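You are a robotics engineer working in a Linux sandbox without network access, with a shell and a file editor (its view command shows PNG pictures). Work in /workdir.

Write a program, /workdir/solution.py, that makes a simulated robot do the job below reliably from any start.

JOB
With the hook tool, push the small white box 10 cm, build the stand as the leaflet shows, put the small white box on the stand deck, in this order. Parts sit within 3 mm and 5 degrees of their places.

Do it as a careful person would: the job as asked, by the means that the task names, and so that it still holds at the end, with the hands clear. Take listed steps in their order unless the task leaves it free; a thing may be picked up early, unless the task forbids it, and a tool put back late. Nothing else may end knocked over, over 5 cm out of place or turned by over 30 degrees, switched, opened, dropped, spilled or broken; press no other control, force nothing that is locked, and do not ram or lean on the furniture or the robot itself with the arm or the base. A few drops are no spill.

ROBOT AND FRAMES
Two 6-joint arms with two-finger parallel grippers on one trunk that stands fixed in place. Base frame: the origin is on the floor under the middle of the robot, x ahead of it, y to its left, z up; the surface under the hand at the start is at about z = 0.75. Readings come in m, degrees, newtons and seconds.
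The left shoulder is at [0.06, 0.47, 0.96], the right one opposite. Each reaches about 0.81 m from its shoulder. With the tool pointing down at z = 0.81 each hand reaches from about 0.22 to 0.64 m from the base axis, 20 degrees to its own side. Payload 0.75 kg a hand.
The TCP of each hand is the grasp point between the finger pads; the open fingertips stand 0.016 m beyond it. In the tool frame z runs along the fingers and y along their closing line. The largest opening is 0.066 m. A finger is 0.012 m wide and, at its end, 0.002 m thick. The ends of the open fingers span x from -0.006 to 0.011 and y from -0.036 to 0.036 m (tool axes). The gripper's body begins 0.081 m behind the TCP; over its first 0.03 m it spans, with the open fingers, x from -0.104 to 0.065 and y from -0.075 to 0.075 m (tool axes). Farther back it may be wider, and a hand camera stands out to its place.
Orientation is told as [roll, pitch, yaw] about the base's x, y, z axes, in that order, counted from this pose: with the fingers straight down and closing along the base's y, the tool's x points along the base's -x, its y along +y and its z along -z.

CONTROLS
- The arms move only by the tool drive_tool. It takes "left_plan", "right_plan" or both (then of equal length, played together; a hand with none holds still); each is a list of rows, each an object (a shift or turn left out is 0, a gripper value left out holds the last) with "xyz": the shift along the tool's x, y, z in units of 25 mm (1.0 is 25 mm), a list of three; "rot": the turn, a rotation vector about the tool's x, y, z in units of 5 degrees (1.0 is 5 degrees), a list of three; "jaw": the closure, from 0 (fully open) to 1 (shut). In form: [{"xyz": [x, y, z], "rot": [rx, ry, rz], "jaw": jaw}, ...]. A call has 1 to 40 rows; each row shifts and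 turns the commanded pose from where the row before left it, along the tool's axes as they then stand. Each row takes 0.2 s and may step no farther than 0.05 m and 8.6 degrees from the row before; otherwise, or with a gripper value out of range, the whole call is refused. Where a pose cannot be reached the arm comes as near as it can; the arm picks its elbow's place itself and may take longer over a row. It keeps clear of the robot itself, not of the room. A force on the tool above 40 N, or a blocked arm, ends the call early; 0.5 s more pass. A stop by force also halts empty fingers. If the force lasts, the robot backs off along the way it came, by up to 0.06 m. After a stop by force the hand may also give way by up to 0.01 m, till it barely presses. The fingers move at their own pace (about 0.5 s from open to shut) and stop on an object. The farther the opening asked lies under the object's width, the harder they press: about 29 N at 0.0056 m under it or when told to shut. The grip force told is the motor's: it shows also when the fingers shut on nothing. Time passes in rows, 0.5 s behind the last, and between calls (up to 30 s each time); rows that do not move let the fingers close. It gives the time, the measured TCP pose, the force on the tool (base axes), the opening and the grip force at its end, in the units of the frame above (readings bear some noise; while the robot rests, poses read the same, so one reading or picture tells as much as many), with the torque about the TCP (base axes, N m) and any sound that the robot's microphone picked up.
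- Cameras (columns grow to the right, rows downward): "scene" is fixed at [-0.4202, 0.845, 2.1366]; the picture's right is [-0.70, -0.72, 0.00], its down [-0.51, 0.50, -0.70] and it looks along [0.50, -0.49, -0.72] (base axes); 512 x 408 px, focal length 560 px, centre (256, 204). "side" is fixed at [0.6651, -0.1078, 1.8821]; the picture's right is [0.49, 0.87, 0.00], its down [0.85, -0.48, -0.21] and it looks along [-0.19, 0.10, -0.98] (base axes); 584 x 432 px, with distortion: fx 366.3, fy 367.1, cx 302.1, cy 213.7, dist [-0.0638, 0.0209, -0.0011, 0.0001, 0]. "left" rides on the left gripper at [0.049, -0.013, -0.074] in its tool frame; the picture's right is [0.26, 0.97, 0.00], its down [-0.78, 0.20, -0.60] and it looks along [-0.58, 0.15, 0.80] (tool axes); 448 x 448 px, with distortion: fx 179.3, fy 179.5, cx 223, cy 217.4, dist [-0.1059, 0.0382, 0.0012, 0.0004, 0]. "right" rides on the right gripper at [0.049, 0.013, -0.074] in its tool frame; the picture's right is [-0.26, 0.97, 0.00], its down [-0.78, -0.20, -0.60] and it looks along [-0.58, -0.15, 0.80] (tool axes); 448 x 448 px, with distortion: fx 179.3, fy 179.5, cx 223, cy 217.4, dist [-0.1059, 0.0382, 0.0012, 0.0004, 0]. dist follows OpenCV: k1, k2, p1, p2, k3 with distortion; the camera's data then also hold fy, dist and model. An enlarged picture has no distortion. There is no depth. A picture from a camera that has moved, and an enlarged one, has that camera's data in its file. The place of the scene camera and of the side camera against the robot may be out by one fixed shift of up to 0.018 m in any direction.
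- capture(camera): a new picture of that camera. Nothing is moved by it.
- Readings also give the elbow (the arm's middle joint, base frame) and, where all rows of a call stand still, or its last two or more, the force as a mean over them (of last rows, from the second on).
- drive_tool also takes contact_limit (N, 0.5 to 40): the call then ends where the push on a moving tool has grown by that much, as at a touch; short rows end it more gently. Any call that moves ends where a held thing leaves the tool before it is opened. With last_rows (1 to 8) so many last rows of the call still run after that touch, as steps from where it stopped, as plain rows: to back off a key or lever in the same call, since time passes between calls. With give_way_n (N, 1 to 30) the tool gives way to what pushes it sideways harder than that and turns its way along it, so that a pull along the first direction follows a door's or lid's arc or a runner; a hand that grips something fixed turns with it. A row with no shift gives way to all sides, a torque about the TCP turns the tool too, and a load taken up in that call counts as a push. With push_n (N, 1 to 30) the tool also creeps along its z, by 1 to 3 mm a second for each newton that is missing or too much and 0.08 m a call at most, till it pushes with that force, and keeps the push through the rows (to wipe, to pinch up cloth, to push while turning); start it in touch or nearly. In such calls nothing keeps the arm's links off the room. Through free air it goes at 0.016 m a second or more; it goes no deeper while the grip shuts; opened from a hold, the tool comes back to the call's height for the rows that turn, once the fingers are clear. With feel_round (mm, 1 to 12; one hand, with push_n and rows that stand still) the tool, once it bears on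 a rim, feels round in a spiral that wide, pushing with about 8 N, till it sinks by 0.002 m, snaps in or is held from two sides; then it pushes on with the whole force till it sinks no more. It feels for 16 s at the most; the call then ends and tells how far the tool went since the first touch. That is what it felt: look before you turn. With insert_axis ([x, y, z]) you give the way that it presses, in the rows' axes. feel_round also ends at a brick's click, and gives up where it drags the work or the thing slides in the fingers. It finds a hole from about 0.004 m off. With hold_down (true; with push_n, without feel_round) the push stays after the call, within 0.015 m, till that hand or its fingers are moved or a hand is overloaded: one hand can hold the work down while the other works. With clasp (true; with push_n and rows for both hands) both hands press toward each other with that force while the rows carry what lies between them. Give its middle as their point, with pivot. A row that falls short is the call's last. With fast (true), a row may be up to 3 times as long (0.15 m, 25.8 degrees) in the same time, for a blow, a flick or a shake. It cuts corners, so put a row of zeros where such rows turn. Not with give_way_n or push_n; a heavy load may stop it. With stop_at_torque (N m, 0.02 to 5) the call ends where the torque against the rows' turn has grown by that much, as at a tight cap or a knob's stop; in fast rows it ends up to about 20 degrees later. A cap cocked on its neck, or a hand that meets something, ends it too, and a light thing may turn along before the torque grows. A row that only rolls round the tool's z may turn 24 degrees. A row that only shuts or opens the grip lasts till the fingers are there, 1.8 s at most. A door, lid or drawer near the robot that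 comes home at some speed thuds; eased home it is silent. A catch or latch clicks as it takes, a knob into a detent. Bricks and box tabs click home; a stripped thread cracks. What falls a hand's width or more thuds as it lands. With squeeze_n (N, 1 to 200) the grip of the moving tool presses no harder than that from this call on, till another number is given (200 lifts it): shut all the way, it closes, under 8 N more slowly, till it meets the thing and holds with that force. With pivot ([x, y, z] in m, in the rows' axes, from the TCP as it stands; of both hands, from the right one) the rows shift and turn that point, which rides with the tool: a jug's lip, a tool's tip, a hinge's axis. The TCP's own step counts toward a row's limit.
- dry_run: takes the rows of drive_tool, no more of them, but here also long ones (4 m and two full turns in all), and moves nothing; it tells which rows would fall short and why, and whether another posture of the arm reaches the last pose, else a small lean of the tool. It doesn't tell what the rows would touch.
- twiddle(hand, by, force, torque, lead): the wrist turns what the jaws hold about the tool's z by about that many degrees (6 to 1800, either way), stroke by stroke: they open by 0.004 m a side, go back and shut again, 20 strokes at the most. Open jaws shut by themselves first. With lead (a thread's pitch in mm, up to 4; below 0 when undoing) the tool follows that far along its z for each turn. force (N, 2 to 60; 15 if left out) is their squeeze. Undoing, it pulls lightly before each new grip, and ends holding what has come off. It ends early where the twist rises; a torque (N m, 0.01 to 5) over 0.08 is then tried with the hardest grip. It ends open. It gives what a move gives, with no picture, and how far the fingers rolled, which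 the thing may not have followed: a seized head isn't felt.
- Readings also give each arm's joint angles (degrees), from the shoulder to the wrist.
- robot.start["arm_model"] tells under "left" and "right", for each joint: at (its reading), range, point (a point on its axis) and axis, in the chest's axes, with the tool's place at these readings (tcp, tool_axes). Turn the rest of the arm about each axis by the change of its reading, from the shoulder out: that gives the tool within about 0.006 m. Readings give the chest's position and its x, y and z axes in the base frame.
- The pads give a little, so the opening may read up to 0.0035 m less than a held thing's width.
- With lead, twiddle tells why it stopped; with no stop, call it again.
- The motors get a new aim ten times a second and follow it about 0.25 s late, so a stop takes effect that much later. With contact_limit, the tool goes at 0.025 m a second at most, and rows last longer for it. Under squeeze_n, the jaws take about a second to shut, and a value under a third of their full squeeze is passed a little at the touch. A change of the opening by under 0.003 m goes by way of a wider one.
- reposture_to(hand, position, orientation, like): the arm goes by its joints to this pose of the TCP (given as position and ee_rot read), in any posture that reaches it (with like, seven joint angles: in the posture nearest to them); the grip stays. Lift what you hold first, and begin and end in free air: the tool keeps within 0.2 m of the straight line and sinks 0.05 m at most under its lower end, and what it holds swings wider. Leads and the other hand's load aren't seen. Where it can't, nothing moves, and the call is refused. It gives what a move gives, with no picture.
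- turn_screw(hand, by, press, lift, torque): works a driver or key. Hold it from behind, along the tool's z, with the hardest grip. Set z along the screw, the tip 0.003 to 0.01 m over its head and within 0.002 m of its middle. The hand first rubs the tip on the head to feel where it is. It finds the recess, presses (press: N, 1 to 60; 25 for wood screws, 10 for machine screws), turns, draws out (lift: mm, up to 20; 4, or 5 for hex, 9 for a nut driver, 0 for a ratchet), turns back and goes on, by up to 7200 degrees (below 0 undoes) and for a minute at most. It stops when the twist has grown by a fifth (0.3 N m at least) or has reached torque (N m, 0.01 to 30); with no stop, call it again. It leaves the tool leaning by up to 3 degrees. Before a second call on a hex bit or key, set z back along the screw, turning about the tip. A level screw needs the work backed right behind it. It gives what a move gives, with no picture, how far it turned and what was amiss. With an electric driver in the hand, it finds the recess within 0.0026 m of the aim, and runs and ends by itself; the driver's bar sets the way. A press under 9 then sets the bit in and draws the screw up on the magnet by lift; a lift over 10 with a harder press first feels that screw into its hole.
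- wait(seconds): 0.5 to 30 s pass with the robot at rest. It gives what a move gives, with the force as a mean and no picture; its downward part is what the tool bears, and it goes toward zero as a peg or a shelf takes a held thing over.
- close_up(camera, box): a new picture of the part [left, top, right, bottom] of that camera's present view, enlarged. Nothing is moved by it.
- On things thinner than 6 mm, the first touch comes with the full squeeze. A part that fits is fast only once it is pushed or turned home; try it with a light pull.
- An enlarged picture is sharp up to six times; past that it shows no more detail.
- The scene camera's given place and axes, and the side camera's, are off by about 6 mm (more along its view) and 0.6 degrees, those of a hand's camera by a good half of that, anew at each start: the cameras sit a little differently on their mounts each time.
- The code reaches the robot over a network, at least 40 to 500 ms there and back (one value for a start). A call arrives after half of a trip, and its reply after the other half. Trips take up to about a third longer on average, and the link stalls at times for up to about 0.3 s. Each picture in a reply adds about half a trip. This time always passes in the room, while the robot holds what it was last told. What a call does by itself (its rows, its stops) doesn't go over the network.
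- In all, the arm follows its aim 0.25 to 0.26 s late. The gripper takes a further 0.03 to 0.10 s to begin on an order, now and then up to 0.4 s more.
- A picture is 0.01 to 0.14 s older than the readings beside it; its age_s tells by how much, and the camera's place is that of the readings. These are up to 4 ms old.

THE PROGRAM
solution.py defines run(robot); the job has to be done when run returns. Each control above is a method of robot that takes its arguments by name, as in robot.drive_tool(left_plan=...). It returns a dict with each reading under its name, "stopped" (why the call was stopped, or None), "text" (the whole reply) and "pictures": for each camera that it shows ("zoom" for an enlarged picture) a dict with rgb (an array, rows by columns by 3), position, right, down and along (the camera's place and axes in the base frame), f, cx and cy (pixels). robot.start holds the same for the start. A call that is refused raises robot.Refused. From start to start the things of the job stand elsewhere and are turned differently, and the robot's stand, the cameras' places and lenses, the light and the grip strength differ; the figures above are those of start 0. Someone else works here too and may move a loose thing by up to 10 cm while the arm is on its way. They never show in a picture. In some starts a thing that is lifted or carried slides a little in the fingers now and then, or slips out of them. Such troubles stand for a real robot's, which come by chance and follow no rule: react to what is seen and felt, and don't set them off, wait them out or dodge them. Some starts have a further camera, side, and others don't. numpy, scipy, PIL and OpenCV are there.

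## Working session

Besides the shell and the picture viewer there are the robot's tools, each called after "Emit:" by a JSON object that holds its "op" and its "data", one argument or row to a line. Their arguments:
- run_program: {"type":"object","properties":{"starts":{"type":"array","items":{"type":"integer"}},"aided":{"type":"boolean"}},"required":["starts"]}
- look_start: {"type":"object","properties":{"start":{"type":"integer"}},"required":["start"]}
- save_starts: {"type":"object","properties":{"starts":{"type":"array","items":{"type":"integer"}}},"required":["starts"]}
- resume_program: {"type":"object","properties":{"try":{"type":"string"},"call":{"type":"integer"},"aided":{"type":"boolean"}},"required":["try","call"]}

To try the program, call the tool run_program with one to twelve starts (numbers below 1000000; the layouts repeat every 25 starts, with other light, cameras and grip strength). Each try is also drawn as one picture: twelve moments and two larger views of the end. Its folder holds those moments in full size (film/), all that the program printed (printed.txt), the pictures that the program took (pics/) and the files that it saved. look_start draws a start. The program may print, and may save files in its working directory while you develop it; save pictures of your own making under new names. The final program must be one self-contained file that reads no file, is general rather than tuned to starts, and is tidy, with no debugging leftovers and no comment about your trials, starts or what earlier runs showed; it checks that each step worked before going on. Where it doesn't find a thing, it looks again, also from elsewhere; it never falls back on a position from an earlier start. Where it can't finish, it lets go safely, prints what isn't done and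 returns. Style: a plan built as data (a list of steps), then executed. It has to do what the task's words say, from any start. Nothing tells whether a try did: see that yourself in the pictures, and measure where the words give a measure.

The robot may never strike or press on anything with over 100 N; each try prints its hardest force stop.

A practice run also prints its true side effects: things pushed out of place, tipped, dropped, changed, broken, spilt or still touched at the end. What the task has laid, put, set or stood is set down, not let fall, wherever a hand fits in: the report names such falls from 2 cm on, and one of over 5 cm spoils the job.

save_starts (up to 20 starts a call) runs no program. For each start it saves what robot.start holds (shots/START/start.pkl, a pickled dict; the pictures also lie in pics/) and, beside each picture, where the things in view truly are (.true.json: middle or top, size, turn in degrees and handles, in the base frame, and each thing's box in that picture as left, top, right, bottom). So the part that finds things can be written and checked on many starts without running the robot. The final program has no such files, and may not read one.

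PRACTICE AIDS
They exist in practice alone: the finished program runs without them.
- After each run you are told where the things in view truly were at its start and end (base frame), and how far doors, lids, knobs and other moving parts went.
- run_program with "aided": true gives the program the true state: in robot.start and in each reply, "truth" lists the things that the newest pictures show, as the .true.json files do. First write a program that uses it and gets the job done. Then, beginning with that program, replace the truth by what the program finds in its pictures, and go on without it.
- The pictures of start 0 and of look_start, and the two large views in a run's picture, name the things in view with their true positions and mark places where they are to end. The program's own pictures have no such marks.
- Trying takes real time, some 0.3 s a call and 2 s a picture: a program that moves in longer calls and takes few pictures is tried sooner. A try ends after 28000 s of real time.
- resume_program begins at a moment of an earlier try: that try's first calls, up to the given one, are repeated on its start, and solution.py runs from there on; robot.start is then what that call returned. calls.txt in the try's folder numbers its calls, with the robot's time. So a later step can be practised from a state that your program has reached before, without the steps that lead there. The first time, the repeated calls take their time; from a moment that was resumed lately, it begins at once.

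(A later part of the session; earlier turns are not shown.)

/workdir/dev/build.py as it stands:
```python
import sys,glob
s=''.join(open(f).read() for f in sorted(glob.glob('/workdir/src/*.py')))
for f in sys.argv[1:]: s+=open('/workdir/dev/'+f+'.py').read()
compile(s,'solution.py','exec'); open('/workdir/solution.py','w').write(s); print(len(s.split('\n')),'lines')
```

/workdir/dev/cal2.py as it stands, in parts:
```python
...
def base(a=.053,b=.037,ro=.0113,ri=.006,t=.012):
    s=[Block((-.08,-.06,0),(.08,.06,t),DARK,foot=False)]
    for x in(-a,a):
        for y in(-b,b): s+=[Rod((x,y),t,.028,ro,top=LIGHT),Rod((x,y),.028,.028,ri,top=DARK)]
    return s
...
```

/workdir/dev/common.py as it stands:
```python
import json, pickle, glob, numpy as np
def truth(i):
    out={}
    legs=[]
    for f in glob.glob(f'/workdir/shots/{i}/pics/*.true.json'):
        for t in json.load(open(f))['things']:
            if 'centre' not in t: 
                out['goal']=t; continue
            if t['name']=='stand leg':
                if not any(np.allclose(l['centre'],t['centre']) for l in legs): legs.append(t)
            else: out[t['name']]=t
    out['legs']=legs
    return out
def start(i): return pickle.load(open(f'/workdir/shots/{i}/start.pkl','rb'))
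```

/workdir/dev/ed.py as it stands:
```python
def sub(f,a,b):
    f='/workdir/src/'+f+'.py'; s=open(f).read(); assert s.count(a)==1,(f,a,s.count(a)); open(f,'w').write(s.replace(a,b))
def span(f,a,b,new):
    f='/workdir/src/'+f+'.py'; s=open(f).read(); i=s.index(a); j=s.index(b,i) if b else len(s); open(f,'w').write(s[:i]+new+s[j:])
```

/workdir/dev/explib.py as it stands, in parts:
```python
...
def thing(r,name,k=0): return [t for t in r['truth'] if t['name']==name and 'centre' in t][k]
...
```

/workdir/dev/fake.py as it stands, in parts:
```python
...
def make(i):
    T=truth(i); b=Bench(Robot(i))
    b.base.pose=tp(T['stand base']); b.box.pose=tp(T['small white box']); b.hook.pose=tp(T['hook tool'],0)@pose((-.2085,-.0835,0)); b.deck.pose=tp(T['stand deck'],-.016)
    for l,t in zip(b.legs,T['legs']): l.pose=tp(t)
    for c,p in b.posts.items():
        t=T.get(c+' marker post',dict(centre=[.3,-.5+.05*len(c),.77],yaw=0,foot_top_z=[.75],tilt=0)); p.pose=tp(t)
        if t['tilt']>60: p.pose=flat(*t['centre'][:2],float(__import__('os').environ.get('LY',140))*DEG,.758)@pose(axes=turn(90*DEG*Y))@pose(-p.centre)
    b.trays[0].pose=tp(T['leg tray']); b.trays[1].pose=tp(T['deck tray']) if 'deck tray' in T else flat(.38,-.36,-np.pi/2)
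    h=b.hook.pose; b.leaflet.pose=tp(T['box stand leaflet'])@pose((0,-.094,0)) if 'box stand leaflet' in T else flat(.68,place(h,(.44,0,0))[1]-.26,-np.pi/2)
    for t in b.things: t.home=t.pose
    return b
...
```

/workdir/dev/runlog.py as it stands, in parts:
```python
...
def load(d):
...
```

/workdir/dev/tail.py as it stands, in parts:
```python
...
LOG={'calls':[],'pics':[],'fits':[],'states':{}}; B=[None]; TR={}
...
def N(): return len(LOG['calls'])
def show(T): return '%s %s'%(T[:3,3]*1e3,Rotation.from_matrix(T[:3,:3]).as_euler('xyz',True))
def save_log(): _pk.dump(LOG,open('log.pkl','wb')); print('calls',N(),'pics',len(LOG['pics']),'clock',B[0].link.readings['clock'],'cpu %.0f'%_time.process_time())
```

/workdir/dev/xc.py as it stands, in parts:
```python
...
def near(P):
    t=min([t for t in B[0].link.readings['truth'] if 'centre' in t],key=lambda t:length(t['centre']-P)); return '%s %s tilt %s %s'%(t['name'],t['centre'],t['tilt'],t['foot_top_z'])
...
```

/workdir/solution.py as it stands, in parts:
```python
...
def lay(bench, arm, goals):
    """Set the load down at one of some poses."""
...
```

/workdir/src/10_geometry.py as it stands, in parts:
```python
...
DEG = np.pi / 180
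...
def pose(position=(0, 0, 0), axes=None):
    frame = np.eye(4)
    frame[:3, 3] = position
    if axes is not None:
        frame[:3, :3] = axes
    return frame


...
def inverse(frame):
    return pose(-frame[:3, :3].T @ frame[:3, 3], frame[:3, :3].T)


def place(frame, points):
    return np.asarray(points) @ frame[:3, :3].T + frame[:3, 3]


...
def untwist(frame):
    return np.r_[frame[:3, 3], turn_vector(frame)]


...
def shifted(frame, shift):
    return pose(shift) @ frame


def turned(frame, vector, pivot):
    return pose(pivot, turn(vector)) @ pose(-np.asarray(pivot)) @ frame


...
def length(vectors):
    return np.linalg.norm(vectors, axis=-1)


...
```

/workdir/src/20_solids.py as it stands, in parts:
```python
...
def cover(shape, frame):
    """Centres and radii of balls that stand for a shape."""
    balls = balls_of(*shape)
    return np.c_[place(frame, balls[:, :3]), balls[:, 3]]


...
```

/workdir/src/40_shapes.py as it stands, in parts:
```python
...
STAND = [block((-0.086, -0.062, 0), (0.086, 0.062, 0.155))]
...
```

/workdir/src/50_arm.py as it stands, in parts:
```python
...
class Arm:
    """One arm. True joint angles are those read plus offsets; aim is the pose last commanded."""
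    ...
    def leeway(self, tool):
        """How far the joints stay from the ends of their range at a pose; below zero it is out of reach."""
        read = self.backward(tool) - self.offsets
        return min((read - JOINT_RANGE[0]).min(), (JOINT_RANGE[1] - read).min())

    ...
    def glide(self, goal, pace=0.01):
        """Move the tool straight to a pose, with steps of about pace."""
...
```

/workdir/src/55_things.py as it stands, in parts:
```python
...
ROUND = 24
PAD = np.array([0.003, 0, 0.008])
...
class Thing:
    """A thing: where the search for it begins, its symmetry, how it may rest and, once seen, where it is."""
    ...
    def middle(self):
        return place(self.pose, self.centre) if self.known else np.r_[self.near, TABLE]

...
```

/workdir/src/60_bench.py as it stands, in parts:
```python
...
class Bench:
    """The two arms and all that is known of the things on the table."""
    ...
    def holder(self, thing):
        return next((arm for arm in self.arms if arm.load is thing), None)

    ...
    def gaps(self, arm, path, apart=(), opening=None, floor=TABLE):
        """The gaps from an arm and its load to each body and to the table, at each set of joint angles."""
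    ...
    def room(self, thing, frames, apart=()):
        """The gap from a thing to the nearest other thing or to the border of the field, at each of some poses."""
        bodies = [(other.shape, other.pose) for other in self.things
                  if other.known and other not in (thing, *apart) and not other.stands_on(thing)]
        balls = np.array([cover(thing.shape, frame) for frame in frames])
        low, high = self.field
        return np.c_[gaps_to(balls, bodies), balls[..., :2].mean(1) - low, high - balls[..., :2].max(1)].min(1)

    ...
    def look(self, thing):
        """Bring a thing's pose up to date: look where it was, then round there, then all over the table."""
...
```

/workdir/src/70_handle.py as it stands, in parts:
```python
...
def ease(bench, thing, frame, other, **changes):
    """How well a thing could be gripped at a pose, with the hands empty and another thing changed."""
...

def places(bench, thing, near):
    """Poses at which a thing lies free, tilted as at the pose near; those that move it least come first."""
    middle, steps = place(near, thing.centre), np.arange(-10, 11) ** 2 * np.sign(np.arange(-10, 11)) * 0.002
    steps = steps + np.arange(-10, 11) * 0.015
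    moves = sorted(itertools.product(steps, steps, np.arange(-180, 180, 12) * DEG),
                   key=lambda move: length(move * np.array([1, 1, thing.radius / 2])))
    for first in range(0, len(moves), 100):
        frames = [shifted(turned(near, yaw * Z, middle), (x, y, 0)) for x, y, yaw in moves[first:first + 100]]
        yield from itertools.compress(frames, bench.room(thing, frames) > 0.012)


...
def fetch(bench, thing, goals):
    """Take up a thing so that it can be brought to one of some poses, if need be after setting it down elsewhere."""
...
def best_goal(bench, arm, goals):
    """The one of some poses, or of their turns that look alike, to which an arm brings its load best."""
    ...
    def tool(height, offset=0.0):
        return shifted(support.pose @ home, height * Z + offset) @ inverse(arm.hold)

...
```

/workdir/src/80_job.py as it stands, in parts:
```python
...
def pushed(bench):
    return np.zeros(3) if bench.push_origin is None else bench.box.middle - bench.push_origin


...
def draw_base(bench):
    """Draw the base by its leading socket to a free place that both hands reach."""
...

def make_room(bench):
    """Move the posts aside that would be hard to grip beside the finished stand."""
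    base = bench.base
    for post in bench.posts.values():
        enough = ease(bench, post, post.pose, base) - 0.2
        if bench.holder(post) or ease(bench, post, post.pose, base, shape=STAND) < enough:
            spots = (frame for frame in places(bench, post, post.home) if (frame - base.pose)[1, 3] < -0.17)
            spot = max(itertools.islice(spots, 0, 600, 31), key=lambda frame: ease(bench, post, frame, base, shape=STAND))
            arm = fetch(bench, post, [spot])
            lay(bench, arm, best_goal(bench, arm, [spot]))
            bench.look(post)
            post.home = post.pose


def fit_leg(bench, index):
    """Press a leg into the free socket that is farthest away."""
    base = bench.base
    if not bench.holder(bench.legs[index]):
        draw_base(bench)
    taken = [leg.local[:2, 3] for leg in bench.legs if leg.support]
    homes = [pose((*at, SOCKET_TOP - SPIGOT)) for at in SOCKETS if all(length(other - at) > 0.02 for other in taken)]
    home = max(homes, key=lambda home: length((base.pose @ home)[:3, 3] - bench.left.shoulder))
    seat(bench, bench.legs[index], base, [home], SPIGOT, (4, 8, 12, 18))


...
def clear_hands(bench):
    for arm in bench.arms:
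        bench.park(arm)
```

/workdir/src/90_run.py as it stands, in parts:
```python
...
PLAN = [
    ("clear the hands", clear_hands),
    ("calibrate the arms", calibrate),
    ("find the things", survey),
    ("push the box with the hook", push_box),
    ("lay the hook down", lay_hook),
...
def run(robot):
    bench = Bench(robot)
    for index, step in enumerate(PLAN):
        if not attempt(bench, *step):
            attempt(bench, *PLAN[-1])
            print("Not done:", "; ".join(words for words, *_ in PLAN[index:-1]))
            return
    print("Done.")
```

```bash
cd /workdir && cat > dev/full.py <<'EOF'

def note(s): LOG.setdefault('notes',[]).append('%d %s'%(N(),s))
def tr_of(t):
    key={'base':'stand base','box':'small white box','hook':'hook tool','deck':'stand deck','leaflet':'box stand leaflet'}.get(t.name,t.name.replace(' post',' marker post'))
    C=[c for c in B[0].link.readings.get('truth') or [] if 'centre' in c and c['name'].endswith(key)]
    if not C or not t.known: return ''
    m=place(t.pose,(.2085,.0835,0)) if t.name=='hook' else t.middle
    c=min(C,key=lambda c:length(m-c['centre'])); return 'err%s y%d t%d'%((m-c['centre'])*1e3,c['yaw'],c['tilt'])
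SIX=np.array([1e3]*3+[1/DEG]*3)
_see_hold=see_hold
def see_hold(b,a):
    h=a.hold; n=len(LOG['fits']); r=_see_hold(b,a)
    note('p%d hold %s %s q%.2f w%.1f %s %s'%(len(LOG['pics'])-1,a.side[0],a.load.name,max(f['quality'] for f in LOG['fits'][n:]),a.opening*1e3,untwist(pose(-PAD)@a.hold@inverse(h)@pose(PAD))*SIX,tr_of(a.load))); return r
_seen=Thing.seen; LAST=[None]
def seen(self,*a,**k):
    LAST[0]=r=_seen(self,*a,**k); return r
Thing.seen=seen
_sight=Bench.sight
def sight(self,a,t,guess=None):
    g=t.pose if guess is None else guess; r=_sight(self,a,t,guess); f=LAST[0]
    note('p%d sight %s %s q%.2f s%.2f %s at %s d%s %s'%(len(LOG['pics'])-1,a.side[0],t.name,f.quality,f.shown,'ok' if r else 'NO',show(f.pose),(f.pose-g)[:3,3]*1e3,tr_of(t) if r else '')); return r
Bench.sight=sight
_seek=Bench.seek
def seek(self,t,spot,used):
    r=_seek(self,t,spot,used); note('p%d seek %s at %s: %d'%(len(LOG['pics'])-1,t.name,spot[:2]*1e3,len(r))); return r
Bench.seek=seek
_take=take
def take(b,a,t,g,tool):
    note('take %s %s%d leeway %.0f'%(t.name,a.side[0],(list(t.grips)+list(t.knobs)).index(g),a.leeway(tool)/DEG)); _take(b,a,t,g,tool); note('took w%.1f'%(a.opening*1e3))
_release=release
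def release(a):
    note('release %s at %s w%.1f'%(a.load.name,show(a.tool@a.hold),a.opening*1e3)); _release(a)
_settle=Arm.settle
def settle(self,goal,*a):
    n=N()
    try: _settle(self,goal,*a)
    finally: note('settle %d nudges, miss %s'%((N()-n)//2,untwist(inverse(self.tool)@goal)*SIX))
Arm.settle=settle
_press=Arm.press
def press(self,goal,force,point):
    _press(self,goal,force,point); note('press %g dz %.1f clicked %s'%(force,(self.tool-goal)[2,3]*1e3,self.link.clicked))
Arm.press=press
_sits=sits
def sits(t,home,play):
    r=_sits(t,home,play); m=cover(t.shape,t.local)-cover(t.shape,home); note('sits %s %s dz %.1f xy %.1f'%(t.name,r,abs(m[:,2]).max()*1e3,length(m[:,:2]).max()*1e3)); return r
_adjust=adjust
def adjust(b,s):
    r=_adjust(b,s); note('adjust %d misfit %.2f'%(len(s),r)); return r
_print=print
def print(*a):
    s=' '.join(map(str,a)); note(s)
    if s.startswith(('Trying','Not done','Done','  STOP','calls','pushed','##')): _print(N(),s[:200])
_attempt=attempt
def attempt(b,words,*a):
    note('== %s (%.0f s)'%(words,b.link.readings['clock']))
    LOG['states'][N()]=dict(words=words,origin=b.push_origin,arms=[(x.offsets,x.mount,x.nominal_mount,x.aim,x.lean,x.hold,x.load and b.things.index(x.load),x.load and (list(x.load.grips)+list(x.load.knobs)).index(x.grip)) for x in b.arms],things=[(t.local,b.things.index(t.support) if t.support else None,t.home) for t in b.things])
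    r=_attempt(b,words,*a)
    if a[0] is push_box: print('pushed %.1f'%(length(pushed(b))*1e3))
    return r
_run=run
def run(robot):
    try: _run(robot)
    except Exception: _tb.print_exc()
    finally: save_log(); open('notes.txt','w').write('\n'.join(LOG.get('notes',[]))+'\n')
EOF
cat > /tmp/mr.py <<'EOF'
import sys; sys.path.insert(0,'/workdir/dev')
from fake import *
for i in map(int,sys.argv[1:]):
    b=make(i); clear_hands(b); draw_base(b)
    print(i,'base',b.base.middle[:2],' | '.join('%s %s %.2f %.2f'%(c,p.middle[:2],ease(b,p,p.pose,b.base),ease(b,p,p.pose,b.base,shape=STAND)) for c,p in b.posts.items()),flush=True)
EOF
export OMP_NUM_THREADS=1; (python /tmp/mr.py $(seq 0 2 24) > /tmp/o0 & python /tmp/mr.py $(seq 1 2 24) > /tmp/o1; wait); sort -n /tmp/o0 /tmp/o1
```

```text
0 base [0.34 -0.00] red [0.35 -0.30] -0.15 -0.15 | green [0.41 -0.17] -0.11 -0.11 | blue [0.38 -0.51] -0.34 -0.34
1 base [0.31 -0.00] red [0.28 -0.28] -0.15 -0.15 | green [0.22 -0.10] -0.11 -0.36 | blue [0.28 -0.17] -0.34 -0.34
2 base [0.32 -0.00] red [0.28 -0.29] -0.15 -0.15 | green [0.31 -0.09] -0.13 -inf | blue [0.29 -0.35] -0.39 -0.39
3 base [0.39 -0.00] red [0.38 -0.27] -0.14 -0.14 | green [0.41 -0.17] -0.11 -0.12 | blue [0.45 -0.49] -0.33 -0.33
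4 base [0.31 0.01] red [0.29 -0.14] -0.14 -0.14 | green [0.22 0.09] -0.11 -0.24 | blue [0.27 -0.38] -0.40 -0.40
5 base [0.29 0.00] red [0.30 -0.29] -0.15 -0.15 | green [0.38 -0.36] -0.15 -0.15 | blue [0.33 -0.43] -0.38 -0.38
6 base [0.33 0.00] red [0.33 -0.31] -0.15 -0.15 | green [0.43 -0.16] -0.08 -0.09 | blue [0.34 -0.17] -0.33 -0.33
7 base [0.31 0.02] red [0.30 -0.27] -0.15 -0.15 | green [0.32 -0.10] -0.11 -0.46 | blue [0.24 -0.14] -0.33 -0.34
8 base [0.29 0.00] red [0.29 -0.31] -0.15 -0.15 | green [0.32 -0.33] -0.16 -0.16 | blue [0.39 -0.16] -0.32 -0.32
9 base [0.30 -0.00] red [0.29 -0.34] -0.15 -0.15 | green [0.25 -0.14] -0.14 -0.17 | blue [0.34 -0.17] -0.33 -0.33
10 base [0.28 0.02] red [0.28 -0.30] -0.15 -0.15 | green [0.31 -0.16] -0.14 -0.14 | blue [0.39 -0.15] -0.31 -0.31
11 base [0.30 0.00] red [0.28 -0.31] -0.15 -0.15 | green [0.38 -0.24] -0.20 -0.20 | blue [0.38 -0.19] -0.33 -0.33
12 base [0.30 -0.00] red [0.29 -0.27] -0.15 -0.15 | green [0.30 -0.36] -0.16 -0.16 | blue [0.28 -0.20] -1.07 -1.43
13 base [0.30 -0.00] red [0.29 -0.25] -0.15 -0.15 | green [0.36 -0.26] -0.14 -0.14 | blue [0.28 -0.44] -0.43 -0.43
14 base [0.33 0.00] red [0.32 -0.26] -0.15 -0.15 | green [0.21 -0.07] -0.11 -0.25 | blue [0.24 -0.36] -0.46 -0.46
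15 base [0.29 0.02] red [0.29 -0.27] -0.15 -0.15 | green [0.37 -0.03] -0.14 -inf | blue [0.24 -0.06] -0.33 -1.18
16 base [0.27 0.02] red [0.30 -0.19] -0.14 -0.14 | green [0.37 -0.42] -0.15 -0.15 | blue [0.22 -0.39] -0.46 -0.46
17 base [0.33 -0.00] red [0.33 -0.25] -0.14 -0.14 | green [0.40 -0.33] -0.14 -0.14 | blue [0.38 -0.28] -0.36 -0.36
18 base [0.28 0.02] red [0.30 -0.28] -0.15 -0.15 | green [0.38 -0.15] -0.12 -0.12 | blue [0.30 -0.42] -0.39 -0.39
19 base [0.28 0.01] red [0.30 -0.29] -0.15 -0.15 | green [0.30 -0.13] -0.14 -0.24 | blue [0.34 -0.18] -0.33 -0.33
20 base [0.31 -0.00] red [0.34 -0.31] -0.15 -0.15 | green [0.36 -0.21] -0.14 -0.14 | blue [0.27 -0.52] -0.41 -0.41
21 base [0.30 0.00] red [0.29 -0.28] -0.15 -0.15 | green [0.35 -0.15] -0.14 -0.14 | blue [0.35 -0.30] -0.36 -0.36
22 base [0.27 0.02] red [0.29 -0.33] -0.15 -0.15 | green [0.34 -0.43] -0.16 -0.16 | blue [0.32 -0.19] -0.33 -0.33
23 base [0.30 -0.00] red [0.29 -0.40] -0.16 -0.16 | green [0.33 -0.31] -0.15 -0.15 | blue [0.29 -0.26] -0.35 -0.35
24 base [0.30 -0.00] red [0.29 -0.37] -0.16 -0.16 | green [0.36 -0.26] -0.15 -0.15 | blue [0.28 -0.26] -0.69 -0.69
```

```bash
cd /workdir/dev && cat > /tmp/e.py <<'EOF'
from ed import *
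span('70_handle','def places(','def see_hold(','''def places(bench, thing, near, gap=0.012):
    """Poses at which a thing lies free, tilted as at the pose near; those that move it least come first."""
    middle, steps = place(near, thing.centre), [0.002 * k * abs(k) + 0.015 * k for k in range(-10, 11)]
    yaws = [0] if thing.fold == ROUND and near[2, 2] > 0.9 else np.arange(-180, 180, 12) * DEG
    moves = sorted(itertools.product(steps, steps, yaws), key=lambda move: length(move * np.r_[1, 1, thing.radius / 2]))
    for first in range(0, len(moves), 100):
        frames = [shifted(turned(near, yaw * Z, middle), (x, y, 0)) for x, y, yaw in moves[first:first + 100]]
        yield from itertools.compress(frames, bench.room(thing, frames) > gap)


''')
span('80_job','def make_room(','def fit_leg(','''def make_room(bench):
    """Move the posts aside that would be hard to grip beside the finished stand."""
    base = bench.base
    for post in bench.posts.values():
        enough = ease(bench, post, post.home, base) - 0.4
        if bench.holder(post) or ease(bench, post, post.pose, base, shape=STAND) < enough:
            spots = (frame for frame in places(bench, post, post.home, 0.035) if (frame - base.pose)[1, 3] < -0.15)
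            spot = max(itertools.islice(spots, 8), key=lambda frame: ease(bench, post, frame, base, shape=STAND))
            arm = fetch(bench, post, [spot])
            lay(bench, arm, best_goal(bench, arm, [spot]))
            bench.look(post)
            post.home = post.pose


''')
sub('90_run','''def attempt(''','''def give_up(bench):
    """Lower each load till it all but touches, let go of it and clear the hands."""
    for arm in bench.arms:
        if arm.load:
            tools = [shifted(arm.tool, -drop * Z) for drop in np.arange(0, 0.5, 0.003)]
            touching = bench.gaps(arm, list(map(arm.backward, tools))).min(1) < 0.003
            arm.glide(tools[touching.argmax()], 0.004)
            release(arm)
    clear_hands(bench)


def attempt(''')
sub('90_run','attempt(bench, *PLAN[-1])','attempt(bench, "let go", give_up)')
EOF
python /tmp/e.py 2>&1 || PYTHONPATH=. python /tmp/e.py; cd /workdir; export OMP_NUM_THREADS=1; (python dev/fake.py 2 12 & python dev/fake.py 15 7; wait); python dev/build.py tail full
```

```text
Traceback (most recent call last):
  File "/tmp/e.py", line 1, in <module>
    from ed import *
ModuleNotFoundError: No module named 'ed'
15 32s rows 2211 hook:l46/5>9 base:l42/25>28 gree:r0/23>18 blue:r1/17>25 leg:l0/30>26 leg:l1/25>32 leg:l1/25>32 leg:l1/25>24 deck:r22/28>36 red :r0/28>25 gree:r0/18>26 blue:r1/25>25 box:l0/10>38 hook:l17/23>15
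2 33s rows 2186 hook:l46/15>2 base:r18/27>25 gree:r1/20>25 leg:l0/29>24 leg:l0/30>19 leg:l1/25>30 leg:l1/25>29 deck:r7/32>34 red :r0/26>25 gree:r0/25>24 blue:r0/25>25 box:l0/20>25 hook:l47/7>6
12 23s rows 2032 hook:l41/12>8 base:r207/24>27 leg:l0/31>24 leg:l0/31>26 leg:l1/25>28 leg:l1/26>27 deck:r22/32>37 red :r0/27>24 gree:r0/26>24 blue:r4/35>26 box:l0/21>28 hook:l13/10>15
7 26s rows 1922 hook:l46/13>16 base:l3/20>19 leg:l0/30>26 leg:l1/25>26 leg:l1/25>28 leg:l1/25>24 deck:r7/28>29 red :r0/29>27 gree:r0/21>26 blue:r0/35>23 box:l0/14>26 hook:l8/11>19
1907 lines
```

Emit:
{"op": "run_program", "data": {
  "starts": [25,27,28,37],
  "aided": true
}}

```text
start 25: the program ran to its end; ended at 1367 s after 601 calls; force stops 0; side effects: none; picture: runs/016_start25/film.png
truly, at the start (base frame, m): hook tool middle [0.719, 0.26, 0.771], turned -87.0 degrees; small white box middle [0.5, 0.175, 0.784], turned -61.0 degrees; stand base middle [0.453, -0.016, 0.764], turned 16.0 degrees; stand deck middle [0.548, -0.272, 0.778], turned 27.0 degrees; stand leg middle [0.468, 0.423, 0.794], turned -85.0 degrees; stand leg middle [0.476, 0.319, 0.794], turned -85.0 degrees; stand leg middle [0.358, 0.414, 0.794], turned -85.0 degrees; stand leg middle [0.366, 0.311, 0.794], turned -85.0 degrees; red marker post middle [0.347, -0.297, 0.787], turned -91.0 degrees; green marker post middle [0.41, -0.167, 0.776], turned -47.0 degrees; blue marker post middle [0.378, -0.51, 0.77], turned -25.0 degrees; stand deck top [0.549, -0.276, 0.77], turned 27.0 degrees; deck tray middle [0.421, -0.358, 0.758], turned -91.0 degrees; leg tray middle [0.417, 0.367, 0.76], turned -85.0 degrees
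truly, at the end (base frame, m): hook tool middle [0.719, 0.26, 0.771], turned -88.0 degrees; small white box middle [0.401, 0.139, 0.784], turned -72.0 degrees; stand base middle [0.36, -0.002, 0.764], turned 31.0 degrees; stand deck middle [0.548, -0.272, 0.778], turned 27.0 degrees; stand leg middle [0.467, 0.423, 0.794], turned -85.0 degrees; stand leg middle [0.476, 0.319, 0.794], turned -85.0 degrees; stand leg middle [0.335, -0.061, 0.802], turned 94.0 degrees; stand leg middle [0.43, -0.076, 0.759], turned -3.0 degrees; red marker post middle [0.347, -0.297, 0.787], turned -91.0 degrees; green marker post middle [0.41, -0.167, 0.776], turned -47.0 degrees; blue marker post middle [0.378, -0.51, 0.77], turned -25.0 degrees; stand deck top [0.549, -0.276, 0.77], turned 27.0 degrees; leg tray middle [0.417, 0.367, 0.76], turned -85.0 degrees; deck tray middle [0.421, -0.358, 0.758], turned -91.0 degrees; table scale tare button middle [0.494, 0.57, 0.769], slid to -0.0 (shut 0.0, open 0.002); table scale middle [0.58, 0.625, 0.759], turned -90.0 degrees
truly, parts that move: table scale tare button slides from 0 (shut) to 2 (open) mm: -0 at the start, -0 to -0 on the way, -0 at the end; test lamp switch turns from -7 (shut) to 7 (open) degrees: 7 at the start, 7 to 7 on the way, 7 at the end
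200 pushed 102.2
380 Trying to press leg 2 into the base: the leg doesn't sit at its place.
543 Trying to press leg 2 into the base: the leg doesn't click.
578 Trying to press leg 2 into the base: the leg isn't seen where it was.
585 Trying to press leg 2 into the base: the leg isn't seen where it was.
592 Trying to press leg 2 into the base: the leg isn't seen where it was.
599 Trying to press leg 2 into the base: the leg isn't seen where it was.
601 Not done: press leg 2 into the base; press leg 3 into the base; press leg 4 into the base; put the deck on the legs; press the red post on its pin; press the green post on its pin; press the blue post
601 calls 601 pics 133 clock 1366.6 cpu 186

start 27: the program ran to its end; ended at 1050 s after 537 calls; force stops 0; side effects: none; picture: runs/016_start27/film.png
truly, at the start (base frame, m): hook tool middle [0.683, 0.312, 0.771], turned -84.0 degrees; small white box middle [0.705, 0.267, 0.784], turned -101.0 degrees; stand base middle [0.446, -0.104, 0.764], turned -56.0 degrees; stand deck middle [0.463, -0.345, 0.782], turned -30.0 degrees; stand leg middle [0.408, 0.468, 0.794], turned -83.0 degrees; stand leg middle [0.419, 0.365, 0.794], turned -83.0 degrees; stand leg middle [0.298, 0.456, 0.794], turned -83.0 degrees; stand leg middle [0.31, 0.352, 0.794], turned -83.0 degrees; red marker post middle [0.285, -0.286, 0.787], turned -84.0 degrees; green marker post middle [0.313, -0.092, 0.776], turned 10.0 degrees; blue marker post middle [0.29, -0.346, 0.774], turned -6.0 degrees; stand deck top [0.46, -0.349, 0.774], turned -30.0 degrees; deck tray middle [0.365, -0.339, 0.758], turned -84.0 degrees
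truly, at the end (base frame, m): hook tool middle [0.629, 0.404, 0.771], turned 157.0 degrees; small white box middle [0.605, 0.286, 0.784], turned -101.0 degrees; stand base middle [0.295, 0.003, 0.764], turned -77.0 degrees; stand deck middle [0.463, -0.345, 0.782], turned -30.0 degrees; stand leg middle [0.294, 0.111, 0.764], turned 61.0 degrees; stand leg middle [0.269, -0.056, 0.802], turned 79.0 degrees; stand leg middle [0.298, 0.456, 0.794], turned -83.0 degrees; stand leg middle [0.343, -0.039, 0.802], turned -9.0 degrees; red marker post middle [0.285, -0.286, 0.787], turned -84.0 degrees; green marker post middle [0.375, -0.154, 0.776], turned -7.0 degrees; blue marker post middle [0.29, -0.346, 0.774], turned -6.0 degrees; stand deck top [0.46, -0.349, 0.774], turned -30.0 degrees; leg tray middle [0.359, 0.41, 0.76], turned -83.0 degrees; deck tray middle [0.365, -0.339, 0.758], turned -84.0 degrees; table scale tare button middle [0.444, 0.62, 0.769], slid to -0.0 (shut 0.0, open 0.002); table scale middle [0.53, 0.675, 0.759], turned -90.0 degrees
truly, parts that move: table scale tare button slides from 0 (shut) to 2 (open) mm: -0 at the start, -0 to -0 on the way, -0 at the end; test lamp switch turns from -7 (shut) to 7 (open) degrees: 7 at the start, 7 to 7 on the way, 7 at the end
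solution.py:428: RuntimeWarning: Mean of empty slice.
  result.shown = max(result.shown, shown.mean())
  ret = ret.dtype.type(ret / rcount)
185 pushed 103.7
524 Trying to press leg 3 into the base: the left hand doesn't get to its place.
525 Trying to press leg 3 into the base: the leg can't be brought to its place as it is held.
526 Trying to press leg 3 into the base: the leg can't be brought to its place as it is held.
527 Trying to press leg 3 into the base: the leg can't be brought to its place as it is held.
528 Trying to press leg 3 into the base: the leg can't be brought to its place as it is held.
529 Trying to press leg 3 into the base: the leg can't be brought to its place as it is held.
537 Not done: press leg 3 into the base; press leg 4 into the base; put the deck on the legs; press the red post on its pin; press the green post on its pin; press the blue post on its pin; see that the d
537 calls 537 pics 115 clock 1049.7 cpu 187

start 28: the program ran to its end; ended at 912 s after 437 calls; force stops 0; side effects: none; picture: runs/016_start28/film.png
truly, at the start (base frame, m): hook tool middle [0.828, 0.224, 0.771], turned -80.0 degrees; small white box middle [0.554, 0.174, 0.784], turned 46.0 degrees; stand base middle [0.497, -0.034, 0.764], turned 61.0 degrees; stand deck middle [0.577, -0.356, 0.78], turned 129.0 degrees; stand leg middle [0.53, 0.477, 0.794], turned -79.0 degrees; stand leg middle [0.549, 0.375, 0.794], turned -79.0 degrees; stand leg middle [0.422, 0.457, 0.794], turned -79.0 degrees; stand leg middle [0.441, 0.354, 0.794], turned -79.0 degrees; red marker post middle [0.381, -0.267, 0.787], turned -86.0 degrees; green marker post middle [0.414, -0.172, 0.776], turned 179.0 degrees; blue marker post middle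 [0.451, -0.489, 0.77], turned -102.0 degrees; stand deck top [0.579, -0.353, 0.771], turned 129.0 degrees; deck tray middle [0.461, -0.322, 0.758], turned -86.0 degrees; leg tray middle [0.485, 0.416, 0.76], turned -79.0 degrees
truly, at the end (base frame, m): hook tool middle [0.813, 0.224, 0.771], turned -79.0 degrees; small white box middle [0.464, 0.121, 0.784], turned 33.0 degrees; stand base middle [0.396, -0.017, 0.764], turned 25.0 degrees; stand deck middle [0.577, -0.356, 0.78], turned 129.0 degrees; stand leg middle [0.427, 0.04, 0.802], turned -130.0 degrees; stand leg middle [0.549, 0.375, 0.794], turned -79.0 degrees; stand leg middle [0.459, -0.029, 0.802], turned 109.0 degrees; stand leg middle [0.366, -0.073, 0.802], turned 95.0 degrees; red marker post middle [0.381, -0.267, 0.787], turned -86.0 degrees; green marker post middle [0.414, -0.172, 0.776], turned 179.0 degrees; blue marker post middle [0.451, -0.489, 0.77], turned -102.0 degrees; stand deck top [0.579, -0.353, 0.771], turned 129.0 degrees; leg tray middle [0.485, 0.416, 0.76], turned -79.0 degrees; deck tray middle [0.461, -0.322, 0.758], turned -86.0 degrees; table scale tare button middle [0.544, 0.62, 0.769], slid to -0.0 (shut 0.0, open 0.002)
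truly, parts that move: table scale tare button slides from 0 (shut) to 2 (open) mm: -0 at the start, -0 to -0 on the way, -0 at the end; test lamp switch turns from -7 (shut) to 7 (open) degrees: 7 at the start, 7 to 7 on the way, 7 at the end
188 Trying to push the box with the hook: it isn't clear how the hook is held.
228 pushed 105.7
422 Trying to press leg 3 into the base: the leg doesn't sit at its place.
429 Trying to press leg 3 into the base: the left arm has no free way.
430 Trying to press leg 3 into the base: Non-positive determinant (left-handed or null coordinate frame) in rotation matrix 0: [[0.0 0.0 0.0]
 [-0.0 -0.0 -0.0]
 [0.0 0.0 0.0]]..
solution.py:428: RuntimeWarning: Mean of empty slice.
  result.shown = max(result.shown, shown.mean())
  ret = ret.dtype.type(ret / rcount)
433 Trying to press leg 3 into the base: Non-positive determinant (left-handed or null coordinate frame) in rotation matrix 0: [[0.0 0.0 0.0]
 [-0.0 -0.0 -0.0]
 [0.0 0.0 0.0]]..
434 Trying to press leg 3 into the base: Non-positive determinant (left-handed or null coordinate frame) in rotation matrix 0: [[0.0 0.0 0.0]
 [-0.0 -0.0 -0.0]
 [0.0 0.0 0.0]]..
435 Trying to press leg 3 into the base: Non-positive determinant (left-handed or null coordinate frame) in rotation matrix 0: [[0.0 0.0 0.0]
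 [-0.0 -0.0 -0.0]
 [0.0 0.0 0.0]]..
437 Not done: press leg 3 into the base; press leg 4 into the base; put the deck on the legs; press the red post on its pin; press the green post on its pin; press the blue post on its pin; see that the d
437 calls 437 pics 111 clock 912.2 cpu 167

start 37: the program ran to its end; ended at 3148 s after 1263 calls; force stops 0; side effects: none; picture: runs/016_start37/film.png
truly, at the start (base frame, m): hook tool middle [0.718, 0.279, 0.771], turned -85.0 degrees; small white box middle [0.691, 0.42, 0.784], turned -83.0 degrees; stand base middle [0.42, -0.045, 0.764], turned 124.0 degrees; stand deck middle [0.428, -0.239, 0.78], turned -167.0 degrees; stand leg middle [0.445, 0.458, 0.794], turned -100.0 degrees; stand leg middle [0.427, 0.356, 0.794], turned -100.0 degrees; stand leg middle [0.337, 0.478, 0.794], turned -100.0 degrees; stand leg middle [0.318, 0.376, 0.794], turned -100.0 degrees; red marker post middle [0.29, -0.27, 0.787], turned -90.0 degrees; green marker post middle [0.303, -0.36, 0.78], turned -100.0 degrees; blue marker post middle [0.277, -0.197, 0.758], turned 140.0 degrees; stand deck top [0.427, -0.236, 0.771], turned -167.0 degrees; deck tray middle [0.365, -0.33, 0.758], turned -90.0 degrees; leg tray middle [0.382, 0.417, 0.76], turned -100.0 degrees; box stand leaflet middle [0.702, -0.257, 0.883], turned -103.0 degrees
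truly, at the end (base frame, m): hook tool middle [0.734, 0.281, 0.771], turned -96.0 degrees; small white box middle [0.582, 0.412, 0.784], turned -85.0 degrees; stand base middle [0.319, 0.001, 0.764], turned 133.0 degrees; stand deck middle [0.328, -0.005, 0.857], turned 130.0 degrees; stand leg middle [0.256, 0.013, 0.802], turned 137.0 degrees; stand leg middle [0.328, -0.062, 0.802], turned 94.0 degrees; stand leg middle [0.383, -0.01, 0.802], turned 92.0 degrees; stand leg middle [0.311, 0.065, 0.802], turned -126.0 degrees; red marker post middle [0.338, -0.094, 0.882], turned 144.0 degrees; green marker post middle [0.303, -0.36, 0.78], turned -100.0 degrees; blue marker post middle [0.277, -0.197, 0.758], turned 140.0 degrees; stand deck top [0.331, -0.002, 0.849], turned 130.0 degrees; leg tray middle [0.383, 0.415, 0.76], turned -99.0 degrees; deck tray middle [0.365, -0.33, 0.758], turned -90.0 degrees; table scale tare button middle [0.444, 0.62, 0.769], slid to -0.0 (shut 0.0, open 0.002); table scale middle [0.53, 0.675, 0.759], turned -90.0 degrees
truly, parts that move: table scale tare button slides from 0 (shut) to 2 (open) mm: -0 at the start, -0 to -0 on the way, -0 at the end; test lamp switch turns from -7 (shut) to 7 (open) degrees: 7 at the start, 7 to 7 on the way, 7 at the end; tracker power switch turns from -7 (shut) to 7 (open) degrees: -7 at the start, -7 to -7 on the way, -7 at the end; log key slides from 0 (shut) to 5 (open) mm: -0 at the start, -0 to -0 on the way, -0 at the end
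193 pushed 106.6
491 Trying to press leg 4 into the base: the left hand doesn't get to its place.
495 Trying to press leg 4 into the base: it isn't clear how the leg is held.
652 Trying to press leg 4 into the base: the leg is nowhere to be seen.
solution.py:428: RuntimeWarning: Mean of empty slice.
  result.shown = max(result.shown, shown.mean())
  ret = ret.dtype.type(ret / rcount)
840 Trying to press the red post on its pin: the red post doesn't sit at its place.
919 Trying to press the red post on its pin: the red post is nowhere to be seen.
1001 Trying to press the red post on its pin: the red post is nowhere to be seen.
1083 Trying to press the red post on its pin: the red post is nowhere to be seen.
1181 Trying to press the red post on its pin: the red post is nowhere to be seen.
1261 Trying to press the red post on its pin: the red post is nowhere to be seen.
1263 Not done: press the red post on its pin; press the green post on its pin; press the blue post on its pin; see that the deck still sits; put the box on the deck; put the hook back
1263 calls 1263 pics 318 clock 3147.7 cpu 844
```

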